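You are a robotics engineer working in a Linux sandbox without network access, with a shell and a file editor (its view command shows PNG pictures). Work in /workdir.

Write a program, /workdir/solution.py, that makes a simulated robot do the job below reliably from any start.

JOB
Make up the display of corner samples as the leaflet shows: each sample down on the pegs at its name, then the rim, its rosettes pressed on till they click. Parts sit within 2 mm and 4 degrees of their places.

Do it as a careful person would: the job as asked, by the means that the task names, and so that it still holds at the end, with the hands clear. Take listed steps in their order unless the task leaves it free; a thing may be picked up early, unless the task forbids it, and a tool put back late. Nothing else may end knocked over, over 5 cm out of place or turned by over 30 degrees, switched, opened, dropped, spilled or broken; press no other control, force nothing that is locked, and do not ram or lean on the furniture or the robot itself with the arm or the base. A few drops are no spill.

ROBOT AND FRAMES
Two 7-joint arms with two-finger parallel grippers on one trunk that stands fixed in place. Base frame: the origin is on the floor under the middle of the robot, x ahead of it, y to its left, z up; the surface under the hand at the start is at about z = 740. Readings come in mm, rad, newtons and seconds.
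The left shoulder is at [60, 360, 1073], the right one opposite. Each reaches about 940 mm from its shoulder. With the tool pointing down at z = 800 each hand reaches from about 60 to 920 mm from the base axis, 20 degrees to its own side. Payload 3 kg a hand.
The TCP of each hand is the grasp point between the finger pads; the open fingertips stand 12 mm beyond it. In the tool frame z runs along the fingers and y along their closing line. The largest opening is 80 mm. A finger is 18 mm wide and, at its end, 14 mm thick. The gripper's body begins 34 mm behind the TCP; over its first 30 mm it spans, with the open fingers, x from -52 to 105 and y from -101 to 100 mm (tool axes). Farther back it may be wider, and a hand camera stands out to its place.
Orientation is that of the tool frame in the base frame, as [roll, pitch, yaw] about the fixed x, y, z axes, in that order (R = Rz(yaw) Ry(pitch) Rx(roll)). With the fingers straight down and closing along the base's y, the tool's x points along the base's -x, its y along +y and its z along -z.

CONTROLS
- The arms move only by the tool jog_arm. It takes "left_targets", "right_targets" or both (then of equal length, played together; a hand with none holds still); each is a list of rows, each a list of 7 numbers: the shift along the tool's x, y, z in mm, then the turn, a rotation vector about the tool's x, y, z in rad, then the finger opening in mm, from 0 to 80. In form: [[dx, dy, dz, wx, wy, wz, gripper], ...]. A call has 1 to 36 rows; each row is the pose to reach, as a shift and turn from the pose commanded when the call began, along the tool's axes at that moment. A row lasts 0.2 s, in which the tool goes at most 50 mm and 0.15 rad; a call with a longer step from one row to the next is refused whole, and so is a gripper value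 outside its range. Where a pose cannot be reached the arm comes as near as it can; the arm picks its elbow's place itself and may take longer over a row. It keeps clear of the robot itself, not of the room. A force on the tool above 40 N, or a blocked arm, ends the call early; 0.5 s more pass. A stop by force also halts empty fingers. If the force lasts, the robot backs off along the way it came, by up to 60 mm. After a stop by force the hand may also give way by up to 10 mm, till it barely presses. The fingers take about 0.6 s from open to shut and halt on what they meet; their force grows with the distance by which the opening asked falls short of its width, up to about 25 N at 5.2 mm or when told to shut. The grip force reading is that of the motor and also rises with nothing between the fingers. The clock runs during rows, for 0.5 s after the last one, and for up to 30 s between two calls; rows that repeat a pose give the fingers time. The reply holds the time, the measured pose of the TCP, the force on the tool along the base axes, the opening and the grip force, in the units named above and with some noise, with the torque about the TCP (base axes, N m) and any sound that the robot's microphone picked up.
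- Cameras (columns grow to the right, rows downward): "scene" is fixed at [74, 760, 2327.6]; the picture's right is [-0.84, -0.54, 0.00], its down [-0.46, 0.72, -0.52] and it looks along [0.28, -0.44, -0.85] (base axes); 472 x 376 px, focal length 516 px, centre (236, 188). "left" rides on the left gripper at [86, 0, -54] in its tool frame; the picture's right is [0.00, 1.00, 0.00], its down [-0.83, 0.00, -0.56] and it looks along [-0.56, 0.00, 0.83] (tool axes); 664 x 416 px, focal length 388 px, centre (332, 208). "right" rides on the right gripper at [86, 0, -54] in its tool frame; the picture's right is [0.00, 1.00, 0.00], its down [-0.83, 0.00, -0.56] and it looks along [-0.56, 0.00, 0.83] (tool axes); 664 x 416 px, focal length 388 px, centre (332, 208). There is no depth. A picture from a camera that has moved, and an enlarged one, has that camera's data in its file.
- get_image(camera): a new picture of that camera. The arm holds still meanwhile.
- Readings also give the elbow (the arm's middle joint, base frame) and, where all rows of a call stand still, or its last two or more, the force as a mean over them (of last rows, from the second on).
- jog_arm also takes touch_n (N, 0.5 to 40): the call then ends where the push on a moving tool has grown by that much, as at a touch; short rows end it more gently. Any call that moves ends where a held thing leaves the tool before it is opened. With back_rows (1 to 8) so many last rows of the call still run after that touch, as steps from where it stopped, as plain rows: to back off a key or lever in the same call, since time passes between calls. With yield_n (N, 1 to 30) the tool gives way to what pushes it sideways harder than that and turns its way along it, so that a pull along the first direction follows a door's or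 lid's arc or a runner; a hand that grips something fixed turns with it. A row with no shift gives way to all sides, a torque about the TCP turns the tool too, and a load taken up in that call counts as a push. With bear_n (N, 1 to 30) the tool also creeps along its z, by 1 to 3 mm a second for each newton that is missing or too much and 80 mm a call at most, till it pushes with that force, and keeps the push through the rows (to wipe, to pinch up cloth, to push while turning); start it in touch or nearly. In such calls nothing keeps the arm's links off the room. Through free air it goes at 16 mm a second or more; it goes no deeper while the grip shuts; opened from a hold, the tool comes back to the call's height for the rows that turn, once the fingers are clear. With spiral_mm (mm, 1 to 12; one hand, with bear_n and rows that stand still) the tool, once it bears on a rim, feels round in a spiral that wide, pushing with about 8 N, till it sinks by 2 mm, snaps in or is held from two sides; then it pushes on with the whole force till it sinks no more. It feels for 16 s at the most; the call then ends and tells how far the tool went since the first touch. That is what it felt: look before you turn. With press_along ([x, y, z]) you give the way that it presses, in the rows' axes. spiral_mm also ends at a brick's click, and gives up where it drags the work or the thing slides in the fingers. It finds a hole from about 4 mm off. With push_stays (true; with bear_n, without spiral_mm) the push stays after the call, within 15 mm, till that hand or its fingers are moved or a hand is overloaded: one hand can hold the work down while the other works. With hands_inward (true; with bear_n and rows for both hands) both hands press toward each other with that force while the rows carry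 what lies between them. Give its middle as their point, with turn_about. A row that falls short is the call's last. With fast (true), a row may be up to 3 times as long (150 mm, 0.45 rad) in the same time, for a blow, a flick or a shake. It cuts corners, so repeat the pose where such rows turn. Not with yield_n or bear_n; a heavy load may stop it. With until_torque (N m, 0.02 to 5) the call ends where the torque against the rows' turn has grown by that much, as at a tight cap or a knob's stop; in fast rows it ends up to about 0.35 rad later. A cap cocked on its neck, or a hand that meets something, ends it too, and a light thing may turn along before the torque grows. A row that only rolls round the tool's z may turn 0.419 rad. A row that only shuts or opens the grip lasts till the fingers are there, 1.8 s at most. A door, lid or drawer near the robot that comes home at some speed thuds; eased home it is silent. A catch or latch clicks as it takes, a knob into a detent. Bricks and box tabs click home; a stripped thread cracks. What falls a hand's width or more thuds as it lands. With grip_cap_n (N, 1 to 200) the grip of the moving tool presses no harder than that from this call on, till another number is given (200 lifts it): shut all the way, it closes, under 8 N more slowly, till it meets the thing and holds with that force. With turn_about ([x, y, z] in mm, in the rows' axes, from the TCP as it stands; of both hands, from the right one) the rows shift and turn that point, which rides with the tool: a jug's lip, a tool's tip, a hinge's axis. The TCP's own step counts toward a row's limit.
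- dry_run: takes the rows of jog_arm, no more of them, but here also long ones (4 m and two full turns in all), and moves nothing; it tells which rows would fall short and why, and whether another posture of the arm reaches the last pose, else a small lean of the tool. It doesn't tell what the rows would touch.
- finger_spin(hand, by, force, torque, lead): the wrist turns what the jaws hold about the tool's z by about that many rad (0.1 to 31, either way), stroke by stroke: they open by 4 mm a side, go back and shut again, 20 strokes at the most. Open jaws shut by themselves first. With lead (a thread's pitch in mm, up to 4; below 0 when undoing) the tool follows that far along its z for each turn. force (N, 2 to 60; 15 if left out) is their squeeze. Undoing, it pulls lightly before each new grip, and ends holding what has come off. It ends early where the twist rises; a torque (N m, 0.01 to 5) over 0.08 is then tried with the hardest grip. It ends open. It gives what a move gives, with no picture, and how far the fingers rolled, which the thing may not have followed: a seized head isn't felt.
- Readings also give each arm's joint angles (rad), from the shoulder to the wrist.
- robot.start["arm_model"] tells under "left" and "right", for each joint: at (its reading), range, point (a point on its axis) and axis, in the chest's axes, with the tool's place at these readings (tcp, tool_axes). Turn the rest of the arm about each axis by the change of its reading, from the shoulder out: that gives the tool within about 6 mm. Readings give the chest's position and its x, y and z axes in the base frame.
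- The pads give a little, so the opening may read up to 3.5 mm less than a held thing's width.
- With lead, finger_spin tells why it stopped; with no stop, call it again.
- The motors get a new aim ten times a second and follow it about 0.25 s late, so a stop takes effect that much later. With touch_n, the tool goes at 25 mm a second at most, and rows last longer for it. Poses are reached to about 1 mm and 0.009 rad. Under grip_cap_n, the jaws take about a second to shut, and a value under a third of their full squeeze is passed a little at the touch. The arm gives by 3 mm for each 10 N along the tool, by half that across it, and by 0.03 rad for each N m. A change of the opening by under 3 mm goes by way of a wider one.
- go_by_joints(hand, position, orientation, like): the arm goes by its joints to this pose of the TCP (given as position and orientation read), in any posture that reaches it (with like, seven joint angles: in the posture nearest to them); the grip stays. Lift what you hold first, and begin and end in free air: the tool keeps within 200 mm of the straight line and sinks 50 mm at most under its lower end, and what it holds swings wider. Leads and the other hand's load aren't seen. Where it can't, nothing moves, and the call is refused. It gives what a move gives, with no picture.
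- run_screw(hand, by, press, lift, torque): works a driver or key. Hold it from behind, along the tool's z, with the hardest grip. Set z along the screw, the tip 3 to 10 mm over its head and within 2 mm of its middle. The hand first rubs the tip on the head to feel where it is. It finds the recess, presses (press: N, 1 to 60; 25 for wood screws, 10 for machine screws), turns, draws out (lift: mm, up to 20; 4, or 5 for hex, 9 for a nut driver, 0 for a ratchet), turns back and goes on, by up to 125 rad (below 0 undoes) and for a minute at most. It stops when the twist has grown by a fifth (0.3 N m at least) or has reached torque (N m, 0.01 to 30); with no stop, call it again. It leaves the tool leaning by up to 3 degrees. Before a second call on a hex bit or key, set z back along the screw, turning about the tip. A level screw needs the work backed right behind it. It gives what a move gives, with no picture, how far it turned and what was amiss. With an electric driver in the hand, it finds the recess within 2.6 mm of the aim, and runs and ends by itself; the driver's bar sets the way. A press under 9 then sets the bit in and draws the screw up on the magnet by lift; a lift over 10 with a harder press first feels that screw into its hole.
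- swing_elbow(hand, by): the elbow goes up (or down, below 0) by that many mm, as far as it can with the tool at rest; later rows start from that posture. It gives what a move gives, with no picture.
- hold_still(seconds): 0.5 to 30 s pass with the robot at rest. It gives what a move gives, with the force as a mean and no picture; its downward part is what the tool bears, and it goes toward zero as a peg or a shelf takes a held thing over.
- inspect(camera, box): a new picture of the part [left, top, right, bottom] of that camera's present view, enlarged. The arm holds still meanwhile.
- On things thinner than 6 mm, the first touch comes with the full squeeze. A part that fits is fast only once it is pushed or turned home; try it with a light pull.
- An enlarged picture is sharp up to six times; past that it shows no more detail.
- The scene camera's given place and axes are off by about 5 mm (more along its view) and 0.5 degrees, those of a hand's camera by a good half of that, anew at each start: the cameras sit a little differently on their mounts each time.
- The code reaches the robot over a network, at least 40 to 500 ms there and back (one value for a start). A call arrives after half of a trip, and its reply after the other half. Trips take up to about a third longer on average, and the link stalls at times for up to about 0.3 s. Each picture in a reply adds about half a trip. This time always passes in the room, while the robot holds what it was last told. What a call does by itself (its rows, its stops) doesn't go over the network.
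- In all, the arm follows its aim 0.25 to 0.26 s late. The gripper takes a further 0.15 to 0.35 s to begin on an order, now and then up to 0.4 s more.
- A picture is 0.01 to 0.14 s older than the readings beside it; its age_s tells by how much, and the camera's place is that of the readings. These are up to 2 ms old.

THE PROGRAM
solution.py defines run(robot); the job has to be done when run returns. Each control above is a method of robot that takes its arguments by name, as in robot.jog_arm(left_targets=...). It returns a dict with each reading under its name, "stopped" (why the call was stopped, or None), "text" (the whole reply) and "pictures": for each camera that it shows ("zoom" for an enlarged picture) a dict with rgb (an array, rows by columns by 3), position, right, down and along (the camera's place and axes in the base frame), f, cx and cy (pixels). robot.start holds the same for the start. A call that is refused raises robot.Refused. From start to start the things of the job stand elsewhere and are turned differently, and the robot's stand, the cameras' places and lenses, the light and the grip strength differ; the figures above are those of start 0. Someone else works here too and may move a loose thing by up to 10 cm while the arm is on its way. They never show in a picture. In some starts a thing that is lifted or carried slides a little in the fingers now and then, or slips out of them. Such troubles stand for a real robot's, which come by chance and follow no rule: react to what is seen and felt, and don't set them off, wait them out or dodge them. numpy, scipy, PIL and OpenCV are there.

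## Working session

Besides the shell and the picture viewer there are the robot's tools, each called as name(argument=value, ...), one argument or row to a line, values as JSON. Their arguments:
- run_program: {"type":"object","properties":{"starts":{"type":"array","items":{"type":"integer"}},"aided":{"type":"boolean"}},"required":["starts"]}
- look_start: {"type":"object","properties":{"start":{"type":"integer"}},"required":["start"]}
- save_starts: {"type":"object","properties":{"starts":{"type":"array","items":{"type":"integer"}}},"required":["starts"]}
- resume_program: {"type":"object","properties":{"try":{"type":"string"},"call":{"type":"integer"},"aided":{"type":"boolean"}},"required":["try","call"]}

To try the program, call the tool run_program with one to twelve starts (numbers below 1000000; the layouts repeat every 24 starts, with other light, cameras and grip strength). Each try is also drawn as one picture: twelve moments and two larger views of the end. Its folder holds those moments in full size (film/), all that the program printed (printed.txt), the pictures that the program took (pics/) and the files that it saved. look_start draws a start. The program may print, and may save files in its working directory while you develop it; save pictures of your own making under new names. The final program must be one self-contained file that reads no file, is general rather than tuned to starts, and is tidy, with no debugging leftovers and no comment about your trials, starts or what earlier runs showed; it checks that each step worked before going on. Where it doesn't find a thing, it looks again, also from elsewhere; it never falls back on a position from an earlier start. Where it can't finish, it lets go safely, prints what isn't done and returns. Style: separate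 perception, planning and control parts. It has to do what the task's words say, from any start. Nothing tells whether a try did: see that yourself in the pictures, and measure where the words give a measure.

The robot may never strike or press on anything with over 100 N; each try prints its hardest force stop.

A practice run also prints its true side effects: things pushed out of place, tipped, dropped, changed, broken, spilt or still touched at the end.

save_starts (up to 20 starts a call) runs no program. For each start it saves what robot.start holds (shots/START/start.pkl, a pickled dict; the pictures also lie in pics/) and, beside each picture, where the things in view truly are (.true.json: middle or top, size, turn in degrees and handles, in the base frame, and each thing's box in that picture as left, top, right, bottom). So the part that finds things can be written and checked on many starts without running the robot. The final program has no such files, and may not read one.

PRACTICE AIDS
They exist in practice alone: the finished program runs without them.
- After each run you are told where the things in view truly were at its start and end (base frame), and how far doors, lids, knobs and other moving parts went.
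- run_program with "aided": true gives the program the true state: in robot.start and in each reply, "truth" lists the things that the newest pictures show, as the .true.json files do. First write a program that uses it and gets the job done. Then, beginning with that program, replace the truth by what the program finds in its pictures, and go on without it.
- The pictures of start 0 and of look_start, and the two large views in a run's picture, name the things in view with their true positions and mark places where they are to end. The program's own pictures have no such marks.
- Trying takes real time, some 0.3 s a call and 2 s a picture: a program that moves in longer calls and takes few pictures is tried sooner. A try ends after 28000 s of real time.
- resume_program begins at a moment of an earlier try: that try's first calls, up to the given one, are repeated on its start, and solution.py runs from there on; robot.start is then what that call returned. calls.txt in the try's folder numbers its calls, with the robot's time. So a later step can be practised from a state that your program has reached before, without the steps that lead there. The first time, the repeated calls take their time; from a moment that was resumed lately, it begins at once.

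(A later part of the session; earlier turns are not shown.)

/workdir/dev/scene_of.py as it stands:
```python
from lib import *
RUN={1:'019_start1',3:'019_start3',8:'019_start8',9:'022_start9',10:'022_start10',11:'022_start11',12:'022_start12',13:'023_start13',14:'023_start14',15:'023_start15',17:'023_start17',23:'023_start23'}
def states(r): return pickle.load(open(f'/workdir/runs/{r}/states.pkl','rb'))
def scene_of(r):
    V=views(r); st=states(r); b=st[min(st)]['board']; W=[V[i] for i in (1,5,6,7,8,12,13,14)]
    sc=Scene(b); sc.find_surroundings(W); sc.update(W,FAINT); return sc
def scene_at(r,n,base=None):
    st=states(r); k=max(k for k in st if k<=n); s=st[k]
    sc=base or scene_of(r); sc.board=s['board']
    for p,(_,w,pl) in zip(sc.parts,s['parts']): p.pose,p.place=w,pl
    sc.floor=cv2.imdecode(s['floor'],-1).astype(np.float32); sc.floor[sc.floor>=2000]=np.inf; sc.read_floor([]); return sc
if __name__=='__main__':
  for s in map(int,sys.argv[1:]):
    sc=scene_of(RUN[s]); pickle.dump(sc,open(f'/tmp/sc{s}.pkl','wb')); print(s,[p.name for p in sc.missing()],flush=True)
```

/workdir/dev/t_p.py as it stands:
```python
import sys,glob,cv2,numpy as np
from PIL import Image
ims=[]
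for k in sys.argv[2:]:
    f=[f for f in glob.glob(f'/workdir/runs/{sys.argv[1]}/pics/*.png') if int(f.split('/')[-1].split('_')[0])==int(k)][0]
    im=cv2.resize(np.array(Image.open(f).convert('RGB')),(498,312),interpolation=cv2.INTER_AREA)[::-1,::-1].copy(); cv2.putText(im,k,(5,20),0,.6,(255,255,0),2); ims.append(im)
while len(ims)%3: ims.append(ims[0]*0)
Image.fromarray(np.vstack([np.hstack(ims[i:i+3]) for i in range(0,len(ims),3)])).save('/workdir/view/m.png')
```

View /workdir/view/m.png

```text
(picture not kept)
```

```bash
cd /workdir; cat src/45_plan.py
```

```text
# ======================================================================================
# Planning: grips, moves and routes
# ======================================================================================

@dataclass(frozen=True)
class Grip:
    width: float
    clearance: float      # of the fingertips over what the part lies on
    most_rise: float      # how much higher than that the fingers may take it


GRIPS = {"sample": Grip(LEG_WIDTH, 4.0, 3.0), "short": Grip(RAIL_WIDTH, 3.2, 4.5), "long": Grip(RAIL_WIDTH, 3.2, 4.5),
         "rosette": Grip(2 * ROSETTE_PROFILE[0][0], 2.7, 3.5)}
LEANS = np.array([0, 10, -10, 20, -20, 26, -26, 32, 37, 42, 47, 51]) * DEG      # about the closing line
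SIDE_ROLL = 12 * DEG
SWEEPS = (0, 12, -12, 26, -26)      # how far one finger may draw a rosette along as the two shut
TIP_BEYOND, FINGER_HALF, WIDEST = 11.5, 9.0, 80
# The room that the open fingers leave round the part, the room round them, and what that costs.
PICK_ROOMS = ((8, 4, 0), (6, 2, 1.5), (3, 1, 5), (2, 0, 12))
# How far one swing may shift and turn the tool, and the room that it then needs beside and below.
SWINGS = ((np.inf, np.inf, 20, 12), (130, 0.7, 8, 8), (55, 0.3, 1, 4))


@dataclass(eq=False)
class Hold:
    """A way to hold a part."""
    spot: np.ndarray      # a frame under the gripped spot, in the part's frame; y is the closing line
    tool: np.ndarray      # the tool in the part's frame
    cost: float
    exact: bool           # whether the part's place in the hand is known well enough to seat it


def grip_spots(name):
    """Where a part can be gripped: (frame, cost, whether it may be seated so)."""
    if name == "rosette":
        return [(pose((ahead, 0, 0)), abs(ahead) / 3, ahead == 0) for ahead in (0, 3, -3, 5.5)]
    if name in SLOTS:
        # Near a leg's end, with the corner toward the camera, the fingers fit between neighbours.
        return [(flat_pose(*((along, 9) if leg == 0 else (9, along)), 0, (leg + back) * np.pi / 2),
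                 0.3 * back + (70 - along) / 20, along == 70 and not back)
                for leg in (0, 1) for along in (70, 55, 40) for back in (0, 2)]
    # Beside a seated rail there is room for a finger only between the samples' ends.
    between = FIRST_TIP_Y - LEG * np.sqrt(0.5) - SLOT_PITCH * np.arange(0.5, 5)
    seating = [0, ROW_X] if name == "short" else abs(between)
    others = [0, 45, 90, 120, RAIL_LENGTH[name] / 2 - 32]
    return [(pose((along, 0, 0)), (along / 70) ** 2, exact) for exact, spots in ((True, seating), (False, others))
            for along in sorted({sign * spot for spot in spots for sign in (1, -1)})]


@cache
def holds_of(name):
    holds = []
    for spot, cost, exact in grip_spots(name):
        for lean in LEANS:
            height = GRIPS[kind_of(name)].clearance + TIP_BEYOND * np.cos(lean) + FINGER_HALF * abs(np.sin(lean))
            tool = spot @ tool_pose(height * UP, 0, (0, lean, 0))
            inside = np.abs(apply(tool, HAND)[:, None] - SHAPES[name].boxes[:, :3]) < SHAPES[name].boxes[:, 3:] + 4
            if not inside.all(2).any():
                upright = name != "rosette" or abs(lean) < 27 * DEG
                holds.append(Hold(spot, tool, cost + (lean / (15 * DEG)) ** 2, exact and upright))
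    if name == "rosette":       # one that has tumbled is met from the side, or even from below
        holds += [Hold(np.eye(4), tool_pose(5 * UP, 0, (0, lean * DEG, 0)) @ pose((aside, 0, -depth)),
                       8 + abs(lean) / 8 + abs(aside) / 3, False)
                  for lean in (*range(-35, -70, -10), *range(57, 170, 8))
                  for aside, depth in ((0, 5), (0, 8), (5, 7), (-5, 7), (8, 7), (-8, 7))]
    return holds


def bite(name, tool):
    """How much of the part's wall the pads cover at most. tool: its pose in the part's frame."""
    if name != "rosette":
        return np.inf
    wall = ROSETTE_PROFILE[1][1]
    x, _, z = apply(inverse(tool), np.linspace(0, wall, 20)[:, None] * UP).T
    return wall * np.mean((abs(x) < FINGER_HALF + 0.5) & (z < TIP_BEYOND))


def centred_between_pads(where, hold):
    """A part's pose in the tool's frame, once the pads have turned and pushed it to lie between them."""
    spot = where @ hold.spot @ pose(7 * UP)
    wanted = np.sign(spot[1, 1]) * np.array([0, 1, 0])
    turn = pose(turn=np.cross(spot[:3, 1], wanted))
    return pose(spot[:3, 3] * [1, 0, 1]) @ turn @ pose(-spot[:3, 3]) @ where


@dataclass(eq=False)
class Pick:
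    side: str
    hold: Hold
    stance: np.ndarray    # the part's pose, of those that are alike the one that the hold refers to
    tool: np.ndarray
    opening: float
    cost: float
    square: bool          # whether the fingers meet the part just as the hold has it

    def follow(self, part, before):
        """Goes along with a new measure of the part. False if the change calls for a new plan."""
        change = part.pose @ inverse(before)
        if part.name == "rosette" and tilt_of(inverse(before) @ part.pose) < 10 * DEG:
            change = pose(part.middle - apply(before, part.shape.middle))
        shift = (change @ self.tool - self.tool)[:3, 3]
        self.tool, self.stance = change @ self.tool, change @ self.stance
        return np.linalg.norm(shift) < 2.5 and np.linalg.norm(turn_of(change)) < 3 * DEG


@dataclass(eq=False)
class Ending:
    """A way to bring a part to its place."""
    side: str
    hold: Hold
    target: np.ndarray    # the part's pose when it is let go
    place: int
    cost: float


@dataclass(eq=False)
class Move:
    part: Part
    pick: Pick
    target: np.ndarray
    place: int = None     # None where the part is only set aside


@dataclass(eq=False)
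class Load:
    """A part in the hand."""
    part: Part
    hold: Hold
    gripped: np.ndarray   # the part's pose in the tool's frame when it was taken
    where: np.ndarray     # and now

    def has_slipped(self):
        """Whether it has slid or turned between the pads by too much to be seated so."""
        pivot = self.hold.spot @ pose(10 * UP)
        slip = inverse(self.gripped @ pivot) @ self.where @ pivot
        return slip[2, 3] < -6 or np.linalg.norm(turn_of(slip)) > 8 * DEG


def release_poses(name):
    """Poses about its seat at which a part may be let go, with their costs.

    A long rail may be let go once it is on the posts, where the hand can't follow it down.
    """
    poses = [(np.eye(4), 0)]
    if name == "long":
        poses += [(pose(rise * UP) @ pose(10 * UP, (roll * DEG, 0, 0)) @ pose(-10 * UP), 1 + abs(roll) / 3)
                  for rise, roll in ((4, 0), (4, 4), (4, -4), (8, 0), (8, 4), (8, -4), (8, 8), (8, -8))]
    return poses


def put_downs(name, tool):
    """Where the tool may let go of a part, from where that will lie, with costs; level first.

    tool: its pose in the part's frame. Where the hand leans too far, the part is let go tilted.
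    """
    shape = SHAPES[name]
    fingers = apply(raised(tool, -2), finger_points(round(GRIPS[kind_of(name)].width)))
    body, choices = np.vstack([shape.points, fingers]), []
    for angle in sorted(range(-112, 113, 8), key=abs):
        turn = pose(shape.middle, angle * DEG * tool[:3, 1]) @ pose(-shape.middle)
        turned = raised(turn @ tool, -apply(turn, body)[:, 2].min())
        if apply(turned, HAND)[:, 2].min() > 4:
            choices.append((turned, (angle / 5) ** 2))
    return choices


class Planner:
    def __init__(self, scene, reaches):
        self.scene, self.reaches = scene, reaches
        self.failed = []      # poses of the tool at which a grip went wrong

    # ---- taking a part up

    def pick_at(self, name, hold, stance, roll, sweep, room):
        """The tool's pose, opening and cost for this hold, and whether it meets the part squarely.

        The hand is rolled about the part, and stands aside by sweep. None if there is no room.
        """
        grip = GRIPS[kind_of(name)]
        pivot = hold.spot @ pose(7 * UP)
        centred = stance @ pivot @ pose(turn=(roll, 0, 0)) @ inverse(pivot) @ hold.tool
        if sweep and abs(room.overlap(stance, [sweep * hold.tool[:3, 1]], 0)) > 2:
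            return None
        for play, slack, cost in PICK_ROOMS:
            least = round(grip.width + 2 * play + 10 * abs(np.sin(roll)))
            opening = min(least + 2 * abs(sweep), WIDEST)
            tool = centred @ pose((0, np.sign(sweep) * (opening - least) / 2, 0))
            fingers = finger_points(opening, opening - grip.width if sweep else 0)
            rise = max(room.overlap(tool, fingers, slack) + 1.2, 0)
            if rise <= grip.most_rise:
                rise = max(room.overlap(tool, HAND, slack + 1) + 1, rise)
            tool = raised(tool, rise)
            if rise <= grip.most_rise and (lack := max(5 - bite(name, inverse(stance) @ tool), 0)) < 2.8:
                doubt = 6 * sum(np.linalg.norm(other[:3, 3] - tool[:3, 3]) < 12
                                and np.linalg.norm(turn_of(inverse(other) @ tool)) < 0.4 for other in self.failed)
                cost += rise + lack ** 2 + doubt + (roll / (6 * DEG)) ** 2 / 2 + np.sqrt(abs(sweep) / 4)
                return tool, opening, cost, rise < 1 and abs(roll) < 0.01 and not sweep
        return None

    def picks(self, part, room, holds, awkward):
        """The free ways to take the part with these holds; awkward: also with the hand rolled or aside."""
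        stances = part.pose @ likenesses(part.name)
        for hold in holds:
            tools = stances @ hold.tool
            spares = np.max([reach.spare(tools) for reach in self.reaches.values()], axis=0)
            for stance in stances[(spares > (-60 if awkward else 0)) & (tools[:, 2, 2] < -0.5)]:
                slant = np.arcsin((stance @ hold.spot)[2, 1])
                if not awkward:
                    ways = [(0, 0)]
                elif part.name == "rosette":
                    ways = [(-slant, sweep) for sweep in SWEEPS if abs(slant) < 0.2]
                else:
                    ways = [(roll, 0) for roll in {0, -slant / 2, -slant, SIDE_ROLL - slant, -SIDE_ROLL - slant}]
                for tool, opening, cost, square in filter(None, (
                        self.pick_at(part.name, hold, stance, *way, room) for way in ways)):
                    for side, reach in self.reaches.items():
                        if (strain := reach.strain(tool)) < np.inf:
                            yield Pick(side, hold, stance, tool, opening, cost + hold.cost + strain, square)

    def difficulty(self, part):
        """The cost of the plainest way to take the part. One that lies on the board comes first."""
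        if part.pose is None:
            return np.inf
        if self.scene.beyond_board(part.middle) < 0:
            return -1.0
        picks = self.picks(part, Room(self.scene, [part], firm=True), holds_of(part.name), tilt_of(part.pose) > 2 * DEG)
        return min((pick.cost for pick in picks), default=part.middle[0])

    # ---- putting it down

    def endings(self, part):
        """For each arm, hold and free place, the best way to seat the part."""
        room, name = Room(self.scene, [part]), part.name
        releases, release_costs = zip(*release_poses(name))
        gap = round(GRIPS[kind_of(name)].width)
        rooms = ((gap + 8, 3, 0), (gap, 1, 1))
        endings = []
        for place in self.scene.free_places(name):
            targets = (self.scene.seat(name, place) @ likenesses(name)[:, None] @ releases).reshape(-1, 4, 4)
            for hold in holds_of(name):
                for side, reach in self.reaches.items() if hold.exact else ():
                    tools = targets @ hold.tool
                    costs = hold.cost + reach.strain(tools) + np.resize(release_costs, len(tools))
                    best = None
                    for k in np.argsort(costs):
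                        if costs[k] >= (best.cost if best else np.inf):
                            break
                        extra = next((cost for opening, slack, cost in rooms
                                      if room.hand_fits(tools[k], opening, slack)), np.inf)
                        extra += 3 * (room.overlap(tools[k], HAND, 6) > -2)
                        if costs[k] + extra < (best.cost if best else np.inf):
                            best = Ending(side, hold, targets[k], place, costs[k] + extra)
                    endings += [best] if best else []
        return sorted(endings, key=lambda ending: ending.cost)

    def free_poses(self, part, room):
        """Poses on the bare table in front of the board with room round the part, and their costs."""
        scene = self.scene
        room_round = cv2.distanceTransform((room.heights < scene.table + 1).astype(np.uint8), cv2.DIST_L2, 5)
        x, y = np.mgrid[-350:-170:15, -480:481:15].reshape(2, -1)
        middles = apply(scene.board, np.c_[x, y, np.full(len(x), -BOARD_THICKNESS)])
        outline = surface_points(part.shape.boxes * [1, 1, 0, 1, 1, 0], 20) - part.shape.middle * [1, 1, 0]
        poses, costs = [], []
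        for yaw in np.arange(0, 360, 30 if part.name in RAIL_LENGTH else 45) * DEG:
            turn = flat_pose(0, 0, 0, yaw)
            around = room_round[tuple(scene.cells(middles[:, None] + apply(turn, outline)))].min(1)
            for middle, free in zip(middles[around > 18], around[around > 18]):
                poses.append(pose(middle) @ turn @ pose(-part.shape.middle * [1, 1, 0]))
                costs.append(max(36 - free, 0) / 3)
        return np.array(poses).reshape(-1, 4, 4), np.array(costs)

    def parking(self, part, grips, endings, room):
        """Where to set the part aside, so that it can be seated from there.

        grips: (side, tool at the start, tool in the part's frame at the end, cost).
        Gives the number of the grip to use, and the part's pose.
        """
        poses, costs = self.free_poses(part, room)
        onward = np.full(len(poses), 30.0)
        for ending in endings[:24]:
            tools = poses[:, None] @ likenesses(part.name)[::3 if part.name == "rosette" else 1] @ ending.hold.tool
            way = np.linalg.norm(poses[:, :2, 3] - ending.target[:2, 3], axis=1) / 300
            onward = np.minimum(onward, ending.cost + way + self.reaches[ending.side].strain(tools).min(1))
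        costs = costs + onward + np.linalg.norm(poses[:, :2, 3] - part.pose[:2, 3], axis=1) / 300
        totals = []
        for side, start, tool, cost in grips:
            reach = self.reaches[side]
            turn = abs(reach.twist(poses @ tool) - reach.twist(start))
            totals.append(cost + costs + reach.strain(poses @ tool) + (turn / np.pi) ** 2)
        totals = np.array(totals)
        opening = round(GRIPS[kind_of(part.name)].width + 14)
        for index in np.argsort(totals, axis=None)[:300]:
            i, j = np.unravel_index(index, totals.shape)
            tool = poses[j] @ grips[i][2]
            if (totals[i, j] < np.inf and room.overlap(tool, finger_points(opening), 6) < 2
                    and room.overlap(tool, HAND, 10) < -3):
                return i, poses[j]
        return None

    def refuge(self, side, load):
        """Where to set aside a part that is already in the hand. None if there is no room."""
        part = load.part
        held = inverse(load.where)
        grips = [(side, part.pose @ held, tool, cost) for tool, cost in put_downs(part.name, held)[:3]]
        found = grips and self.parking(part, grips, self.endings(part), Room(self.scene, [part]))
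        return found[1] if found else None

    def put_down(self, side, load, target):
        """The tool's pose at which to let the load go, so that it comes to lie at the target."""
        room, gap = Room(self.scene, [load.part]), round(GRIPS[kind_of(load.part.name)].width)
        tools = (target @ tool for tool, _ in put_downs(load.part.name, inverse(load.where))[:3])
        return next((tool for tool in tools if self.reaches[side].spare(tool) > 0
                     and room.hand_fits(raised(tool, 2), gap, 1)), None)

    # ---- what to do next

    def seating_move(self, part, endings, room):
        if tilt_of(part.pose) > 2 * DEG:
            return None
        best, move = np.inf, None
        picks = self.picks(part, room, list({ending.hold: 0 for ending in endings}), awkward=False)
        for pick in picks:
            for ending in endings:
                way = np.linalg.norm(ending.target[:2, 3] - part.middle[:2]) / 300
                cost = pick.cost + ending.cost - pick.hold.cost + way
                if (pick.square and pick.hold is ending.hold and pick.side == ending.side and cost < best
                        and cost < endings[0].cost + 12):
                    best, move = cost, Move(part, pick, ending.target, ending.place)
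        return move

    def parking_move(self, part, endings, room):
        plain = tilt_of(part.pose) < 2 * DEG and part.name != "rosette"
        picks = list(self.picks(part, room, holds_of(part.name), awkward=False)) if plain else []
        picks = picks or list(self.picks(part, room, holds_of(part.name), awkward=True))
        picks = [pick for side in SIDES
                 for pick in sorted((p for p in picks if p.side == side), key=lambda p: p.cost)[:10]]
        picks = [pick for pick in picks if put_downs(part.name, pick.hold.tool)]
        grips = [(pick.side, pick.tool, put_downs(part.name, pick.hold.tool)[0][0], pick.cost) for pick in picks]
        found = grips and self.parking(part, grips, endings, room)
        return Move(part, picks[found[0]], found[1]) if found else None

    def neighbours(self, points, distance, waiting):
        """The loose parts within that distance of the points, nearest first."""
        apart = {other: other.distance(points) for other in self.scene.known(waiting) if other.place is None}
        return sorted((other for other in apart if apart[other] < distance), key=apart.get)

    def suspects(self, part, waiting):
        """The loose parts beside the grips that went wrong on this one, once there are several."""
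        spots = [tool[:3, 3] for tool in self.failed if part.distance([tool[:3, 3]]) < 15]
        return self.neighbours(spots, 45, waiting) if spots[1:] else []

    def forget_grips(self, part):
        """With this part gone, the grips that went wrong beside it may work."""
        self.failed = [tool for tool in self.failed if part.distance([tool[:3, 3]]) > 45]

    def hindrances(self, part, waiting):
        """The fewest loose parts, nearest first, without which this one could be taken."""
        near = self.neighbours(apply(part.pose, part.shape.skin), 60, waiting)
        for group in [[other] for other in near] + [near] * (len(near) > 1):
            room = Room(self.scene, [part, *group], firm=True)
            holds = [hold for hold in holds_of(part.name) if hold.cost < 5]
            if any(self.picks(part, room, holds, awkward=tilt_of(part.pose) > 2 * DEG)):
                yield from group

    def squatters(self, part):
        """The other loose parts that lie on a free place of this one."""
        seats = [self.scene.seat(part.name, place) for place in self.scene.free_places(part.name)]
        return [other for other in self.scene.known([part]) if other.place is None and any(
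            covered_share(other.shape, other.pose, part.shape, seat)
            or covered_share(part.shape, seat, other.shape, other.pose) for seat in seats)]

    def next_move(self, part, waiting=()):
        """The move that seats the part or, failing that, brings that nearer. None if there is none.

        waiting: the parts that this one is in the way of; it is then only set aside.
        """
        def first_of(others):
            return next(filter(None, (self.next_move(other, [*waiting, part]) for other in others)), None)

        if not waiting and (squatters := self.squatters(part)):
            return first_of(squatters)
        room, endings = Room(self.scene, [part], firm=True), self.endings(part)
        return (first_of(self.suspects(part, [*waiting, part]))
                or (not waiting and self.seating_move(part, endings, room))
                or self.parking_move(part, endings, room)
                or first_of(self.hindrances(part, [*waiting, part])))

    # ---- routes and poses for the empty hand

    def route(self, side, start, goal, opening, load=None):
        """A free way to the goal, or None: the poses between a straight rise and a straight descent.

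        The arm swings from each to the next by its joints, for on long straight moves its elbow strays.
        """
        reach, scene = self.reaches[side], self.scene
        room = Room(scene, [load.part] if load else [])
        points = np.vstack([HAND, surface_points(finger_boxes(opening), 8)]
                           + ([apply(load.where, surface_points(load.part.shape.boxes, 10))] if load else []))

        def in_the_open(tool):
            x, y, _ = apply(inverse(scene.board), tool[:3, 3])
            return pose(scene.board[:3, :3] @ [min(x, -130) - x, np.clip(y, -250, 250) - y, 0]) @ tool

        def drawn_back(tool):
            return pose(-110 * unit(tool[:3, 2] * [1, 1, 0] + 0.2 * scene.board[:3, 0])) @ tool

        def can_swing(joints, end, slack, clearance):
            """Whether the swing between two sets of joint angles is free, and gets the tool to that end."""
            tools = reach.swing(*joints)
            return (np.linalg.norm((tools[-1] - end)[:3, 3]) < 12
                    and all(room.overlap(tool, points, slack) < -clearance for tool in tools))

        def leg(a, b):
            """Its cost, and the ends of its swings; these are the shorter, the less room there is."""
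            line = reach.path(a, b, 20, 0.08)
            line_is_free = all(room.overlap(tool, points, 1) < -4 for tool in line)
            for step, turn, slack, clearance in SWINGS if line_is_free else SWINGS[:1]:
                ends = reach.path(a, b, step, turn)
                joints = [reach.joints_for(tool) for tool in (a, *ends)]
                if all(can_swing(pair, end, slack, clearance) for pair, end in zip(pairwise(joints), ends)):
                    return len(line) + 8 * len(ends) + 10 * np.maximum(-reach.spare(np.array(ends)), 0).sum(), ends
            return np.inf, []

        best, way = np.inf, None
        for height in scene.table + np.array([0, 85, 130, 200]):
            first, last = (raised(tool, max(height - tool[2, 3], 0)) for tool in (start, goal))
            rises = (first[2, 3] - start[2, 3], last[2, 3] - goal[2, 3])
            climb = sum(6 + rise / (2.5 if load else 10) for rise in rises if rise)     # a load may slip: keep it low
            detours = [in_the_open(first), in_the_open(last), drawn_back(first), drawn_back(last)]
            for via in ([], *zip(detours), detours[:2]):
                stops = [first, *via, last]
                if climb + sum(len(reach.path(a, b, 20, 0.08)) + 8 for a, b in pairwise(stops)) < best:
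                    costs, ends = zip(*map(leg, stops, stops[1:]))
                    if climb + sum(costs) < best:
                        best, way = climb + sum(costs), sum(ends, [first])
        return way

    def lookout(self, side, mount, point, distance, yaw):
        """A free pose, as near as may be to the one asked, from which the camera looks at the point."""
        room, choices = Room(self.scene), []
        for turn in np.arange(-180, 180, 30):
            for tilt in (30, 15, 0, -15, -30):
                for farther in (1, 1.25, 1.6):
                    tool = look_pose(mount, point, distance * farther, yaw + turn * DEG, tilt * DEG)
                    cost = (abs(turn) / 30 + abs(tilt - 15) / 12 + 5 * (farther - 1)
                            + self.reaches[side].strain(tool))
                    choices.append((cost, tool))
        for cost, tool in sorted(choices, key=lambda choice: choice[0]):
            if (cost < np.inf and room.overlap(tool, HAND, 20) < -20
                    and room.overlap(tool, finger_points(80), 20) < -20):
                return tool
        return None

    def press_pose(self, point, handy):
        """The arm, the handy one if it can, and the pose with which the shut fingertips rest on that point."""
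        room, choices = Room(self.scene), []
        for yaw in np.arange(0, 360, 30) * DEG:
            for lean in LEANS[:5]:
                lowest_edge = pose((-FINGER_HALF * np.sign(lean), 0, TIP_BEYOND))
                tool = flat_pose(*point, yaw) @ tool_pose((0, 0, 0), 0, (0, lean, 0)) @ inverse(lowest_edge)
                choices += [(reach.strain(tool) + (lean / (8 * DEG)) ** 2 + (side != handy), side, tool)
                            for side, reach in self.reaches.items()]
        for cost, side, tool in sorted(choices, key=lambda choice: choice[0]):
            if cost < np.inf and room.hand_fits(raised(tool, 1.5), 0, 3):
                return side, tool
        return None


def look_pose(mount, point, distance, yaw, pitch):
    """The tool's pose at which its camera has the point in the middle of its picture."""
    tool = flat_pose(0, 0, 0, yaw) @ pose(turn=(0, pitch, 0)) @ DOWN
    tool[:3, 3] = point - apply(tool @ mount, (0, 0, distance))
    return tool
```

```bash
cd /workdir; cat src/40_reach.py
```

```text
# ======================================================================================
# Planning: what a hand can reach, and what it would touch
# ======================================================================================

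SIDES = ("left", "right")
SIDE_SIGN = {"left": 1, "right": -1}            # which way along y each arm stands
DOWN = np.diag([-1.0, 1.0, -1.0, 1.0])          # the tool with its fingers straight down
UPPER_ARM, FOREARM, FOREARM_BEND, WRIST_ASIDE, WRIST_BACK = 326.5, 392.5, 12 * DEG, 88.0, 207.0
LEAST_STRETCH, MOST_ROLL, LEAST_BEND = 205.0, 50 * DEG, -20 * DEG
TWIST_RANGE = (-114 * DEG, 204 * DEG)
MID_TWIST = np.mean(TWIST_RANGE)
NEAR_POSE = np.array([0.5, 0.5, 0.5, 90.0])     # bounds on the columns of the difference of two poses


def tool_pose(position, yaw, lean=(0, 0, 0)):
    """The tool pointing down, turned by yaw and then leant by a level rotation vector."""
    return pose(position, lean) @ pose(turn=yaw * UP) @ DOWN


def tool_yaw(tools):
    return np.arctan2(-tools[..., 1, 0] - tools[..., 0, 1], tools[..., 1, 1] - tools[..., 0, 0])


def tool_lean(tool):
    axis = np.cross(-UP, tool[:3, 2])
    return unit(axis) * np.arctan2(np.linalg.norm(axis), -tool[2, 2])


class Reach:
    """One arm's joints and range. Its twist is the tool's turn about its own axis, counted inward."""

    def __init__(self, side, readings):
        model = readings["arm_model"][side]
        chest, tool = np.eye(4), np.eye(4)
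        chest[:3] = np.c_[np.transpose(readings["chest axes"]), readings["chest position"]]
        tool[:3] = np.c_[np.transpose(model["tool_axes"]), model["tcp"]]
        self.side, self.tool = side, chest @ tool
        self.at, self.limits = np.array(model["at"]), np.transpose(model["range"])
        self.points, self.axes = apply(chest, model["point"]), unit(model["axis"] @ chest[:3, :3].T)
        self.shoulder = self.points[0]
        self.missed = []      # poses that the arm has failed to reach

    def links(self, joints):
        """How each link stands at these joint angles, from where the model has it."""
        turns = (pose(point, axis * angle) @ pose(-point)
                 for point, axis, angle in zip(self.points, self.axes, joints - self.at))
        return list(accumulate(turns, np.matmul))

    def joints_for(self, tool):
        """The joint angles for that pose, with the elbow on top and the forearm hardly rolled."""
        x, y, _ = self.wrist(tool)
        joints = np.array([np.arctan2(y, x) * self.axes[0, 2], 0.4, 0, 1.9, 0, 0.8, -self.twist(tool)])
        pull = np.diag([0, 0, 20, 0, 3, 0, 0])
        for _ in range(10):
            links = self.links(joints)
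            now = links[-1] @ self.tool
            axes = np.array([link[:3, :3] @ axis for link, axis in zip(links, self.axes)])
            levers = now[:3, 3] - [apply(link, point) for link, point in zip(links, self.points)]
            rates = np.vstack([np.cross(axes, levers).T, 200 * axes.T, pull, 5 * np.eye(7)])
            miss = np.r_[(tool - now)[:3, 3], 200 * turn_of(tool @ inverse(now)), -pull @ joints, np.zeros(7)]
            joints = np.clip(joints + np.clip(np.linalg.lstsq(rates, miss)[0], -0.4, 0.4), *self.limits)
        return joints

    def swing(self, start, goal):
        """The tool's poses while the joints turn evenly from the one set of angles to the other."""
        count = int(np.abs((goal - start) * [25, 25, 15, 20, 12, 12, 8]).max()) + 2
        return [self.links(joints)[-1] @ self.tool for joints in np.linspace(start, goal, count)]

    def wrist(self, tools):
        """The way from the shoulder to the last joint."""
        return tools[..., :3, 3] - WRIST_BACK * tools[..., :3, 2] - self.shoulder

    def posture(self, tools, near=MID_TWIST):
        """For each pose the arm's stretch, its forearm's roll, and its wrist's bend and twist."""
        wrist, along = self.wrist(tools), tools[..., :3, 2]
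        aside = unit(np.cross(along, wrist))
        aside *= np.copysign(1, (aside * np.cross(-UP, wrist)).sum(-1, keepdims=True))     # the forearm stays upright
        outward = np.cross(aside, along)
        centre = wrist - WRIST_ASIDE * outward
        stretch = np.linalg.norm(centre, axis=-1)
        corner = np.arccos(np.minimum((stretch ** 2 + FOREARM ** 2 - UPPER_ARM ** 2) / (2 * stretch * FOREARM), 1))
        slope = (np.arcsin(centre[..., 2] / stretch) - corner - FOREARM_BEND)[..., None]
        forearm = unit(centre * [1, 1, 0]) * np.cos(slope) + UP * np.sin(slope)
        ahead, across = (forearm * outward).sum(-1), (forearm * aside).sum(-1)
        roll = np.arctan2(across * np.sign(ahead), abs(ahead) + 0.03)
        x, y = ((outward * tools[..., :3, k]).sum(-1) for k in (0, 1))
        bend = np.arctan2(ahead, (forearm * along).sum(-1))
        return stretch, roll, bend, nearest_angle(SIDE_SIGN[self.side] * (np.arctan2(y, -x) - roll), near)

    def twist(self, tools, near=MID_TWIST):
        return self.posture(tools, near)[3]

    def yaw(self, tool, near):
        """The tool's yaw with as many whole turns as the wrist has there."""
        x, y, _ = self.wrist(tool)
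        return nearest_angle(tool_yaw(tool), np.arctan2(y, x) - SIDE_SIGN[self.side] * self.twist(tool, near))

    def spare(self, tools):
        """How far inside the arm's range each pose lies; a degree at the wrist counts as 2 mm."""
        stretch, roll, bend, twist = self.posture(tools)
        own_half = SIDE_SIGN[self.side] * tools[..., 1, 3] + 0.6 * tools[..., 0, 3] - 130
        lengths = [UPPER_ARM + FOREARM - stretch, (stretch - LEAST_STRETCH) / 2, own_half]
        angles = [twist - TWIST_RANGE[0], TWIST_RANGE[1] - twist, MOST_ROLL - abs(roll), bend - LEAST_BEND]
        return np.minimum(np.min(lengths, axis=0), 2 * np.min(angles, axis=0) / DEG)

    def drawn_in(self, tool):
        """That pose, brought nearer to the shoulder if it would stretch the arm too far."""
        excess = max(self.posture(tool)[0] - (UPPER_ARM + FOREARM - 15), 0)
        return pose(-excess * unit(self.wrist(tool))) @ tool

    def strain(self, tools):
        """A cost that grows toward the edge of the range and near missed poses, and is infinite beyond."""
        spare = self.spare(tools)
        doubt = sum(8 * (abs(tools - missed) < NEAR_POSE).all((-2, -1)) for missed in self.missed)
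        return np.where(spare < 3, np.inf, (np.maximum(50 - spare, 0) / 25) ** 2 + doubt)

    def path(self, start, goal, step, turn_step, twist=MID_TWIST):
        """Poses on the straight way to the goal, turning the way that the wrist's range allows."""
        ends = [np.r_[tool[:3, 3], self.yaw(tool, near), tool_lean(tool)]
                for tool, near in ((start, twist), (goal, MID_TWIST))]
        change = ends[1] - ends[0]
        turn = abs(change[3]) + np.linalg.norm(change[4:])
        count = int(max(np.linalg.norm(change[:3]) / step, turn / turn_step)) + 1
        return [tool_pose(v[:3], v[3], v[4:]) for v in np.linspace(*ends, count + 1)[1:]]


# The gripper's body with its camera, and the wrist, in the tool's frame.
HAND = np.vstack([
    surface_points([box((-19, 19), (-94, 94), (-44, -34)), box((-22, 22), (-102, 102), (-70, -44)),
                    box((-53, -22), (-18, 18), (-84, -47)), box((76, 108), (-14, 14), (-85, -49))], 10),
    surface_points([box((-27, 27), (-102, 102), (-135, -70)), box((27, 76), (-8, 8), (-100, -65))], 20),
    *[circle(0, 0, z, 48, 12) for z in range(-300, -100, 24)], circle(0, 0, -105, 48, 24)])


@cache
def finger_points(gap, travel=0):
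    """Points on the fingers at that gap, and on their way while it narrows by travel."""
    boxes = finger_boxes(gap - travel / 2) + [0, 0, 0, 0, travel / 4, 0]
    return np.vstack([surface_points(boxes[:2], 3.7), surface_points(boxes[2:], 6)])


class Room:
    """The scene's heights, for asking whether something fits."""

    def __init__(self, scene, without=(), firm=False):
        self.scene, self.heights, self.widened = scene, scene.heights(without, firm), {}

    def overlap(self, where, points, slack):
        """By how much these points must rise to be clear of all that is within slack of them."""
        if slack not in self.widened:
            outline = cv2.MORPH_ELLIPSE if slack < 8 else cv2.MORPH_RECT
            self.widened[slack] = cv2.dilate(self.heights,
                                             cv2.getStructuringElement(outline, (2 * slack + 1,) * 2))
        points = apply(where, points)
        return (self.widened[slack][tuple(self.scene.cells(points))] - points[:, 2]).max()

    def hand_fits(self, tool, gap, slack):
        return (self.overlap(tool, finger_points(gap), slack) < -0.5
                and self.overlap(tool, HAND, slack + 1) < -1)
```

```bash
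cd /workdir; ls runs/045_start119/pics | grep png | sort -n | tail -64 | tr '\n' ' ' | sed 's/.png//g; s/_right/r/g; s/_left/l/g; s/_zoom/z/g'; wc -l runs/045_start119/calls.txt; L=$(ls runs/045_start119/pics | grep png | sort -n | tail -6 | sed 's/_.*//' | tr '\n' ' '); python3 dev/t_p.py 045_start119 $L; cat dev/restore.py
```

```text
642l 645l 652l 653z 662l 664l 666l 669l 675l 676z 685l 688r 690r 694r 702r 704r 706r 708r 710r 712r 714r 716r 718r 721l 723l 725l 727l 729l 732l 734l 737r 739r 742l 744l 746l 748l 750l 752l 754l 756l 758l 761l 763l 765l 767l 769l 771l 773l 775l 777l 779l 781l 783l 785l 788r 790r 793l 795l 798l 800l 802l 804l 807r 809r 748 runs/045_start119/calls.txt
# restore.py RUN N -> /tmp/rest.py : dev-only code that restores the job's state of that call
from scene_of import *
import base64,zlib
r,n=sys.argv[1],int(sys.argv[2]); st=states(r); k=max(k for k in st if k<=n); s=st[k]; print('states at',list(st),'using',k)
ST=pickle.load(open('/workdir/shots/0/start.pkl','rb')); pic={h:{a:b for a,b in ST['pictures'][h].items() if a!='rgb'} for h in SIDES}
if 'fixed' not in s: s['fixed']=cv2.imencode('.png',np.uint16(scene_of(r).fixed*10))[1]; s['low']=st[min(st)]['board']
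blob=base64.b64encode(zlib.compress(pickle.dumps((s,{**{a:b for a,b in ST.items() if a not in('truth','text')},'pictures':pic})))).decode()
open('/tmp/rest.py','w').write(f'''
import base64,zlib
_S,_R=pickle.loads(zlib.decompress(base64.b64decode("{blob}")))
def _init(self,robot,_i=Link.__init__):
    _i(self,robot); self.readings=dict(_R)
Link.__init__=_init
def survey(self):
    self.link.call("hold_still",seconds=0.5); _N[0]+={n}
    for h,a in self.arms.items(): a.camera.__dict__.update(_S['cams'][h]); a.opening=float(np.clip(a.gap,0,80))
    sc=self.scene=Scene(_S['low']); sc.board=_S['board']; sc.leaflet=_S['leaflet']; sc.walls=[]; sc.table_colour=_S['colour']
    for p,(_,w,pl) in zip(sc.parts,_S['parts']): p.pose,p.place=w,pl
    sc.floor=cv2.imdecode(_S['floor'],-1).astype(np.float32); sc.floor[sc.floor>=2000]=np.inf; sc.read_floor([])
    sc.fixed=cv2.imdecode(_S['fixed'],-1).astype(np.float32)/10
    self.planner=Planner(sc,{{h:a.reach for h,a in self.arms.items()}})
    self.active=min(SIDES,key=lambda h:self.arms[h].pose[2,3]); JOB.append(self); snap(self)
Job.survey=survey
''')
```

View /workdir/view/m.png

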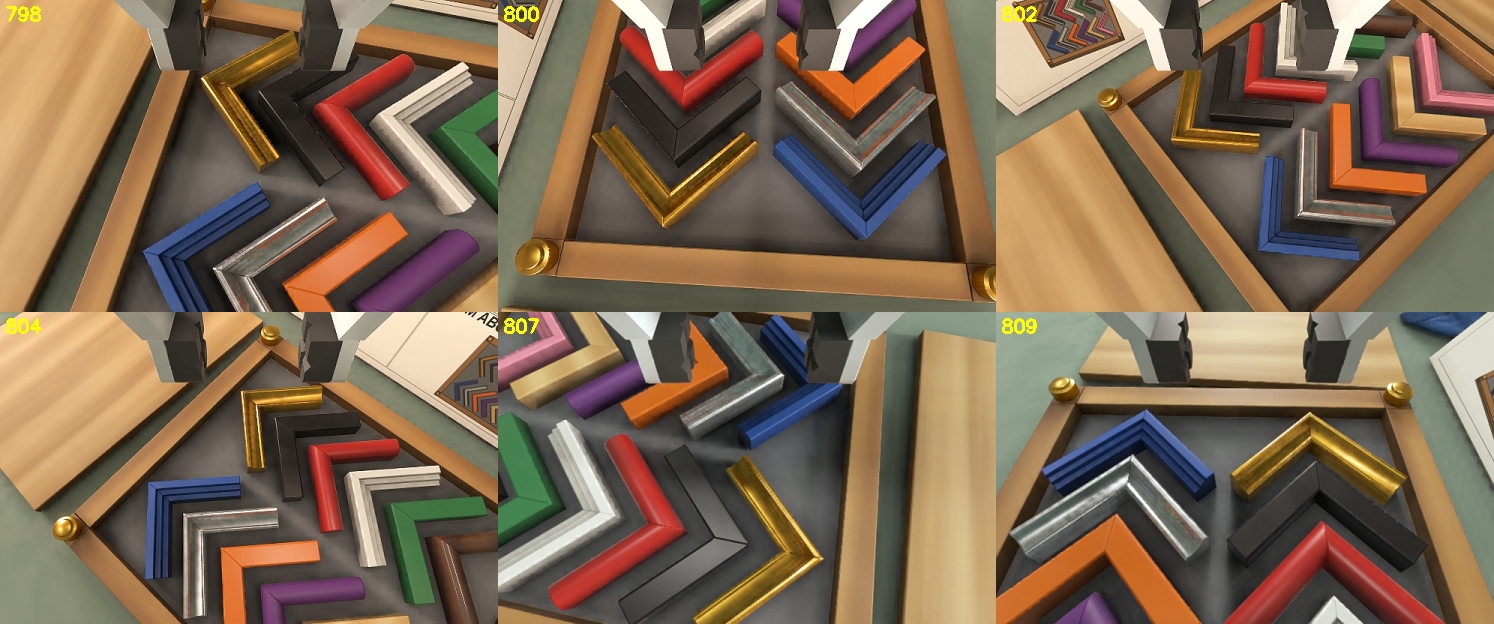

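```bash
cd /workdir; python3 dev/t_p.py 045_start119 690 694 702 704 706 708 710 712 714 716 718 721 723 725 727 729 732 734
```

```text
(no output)
```

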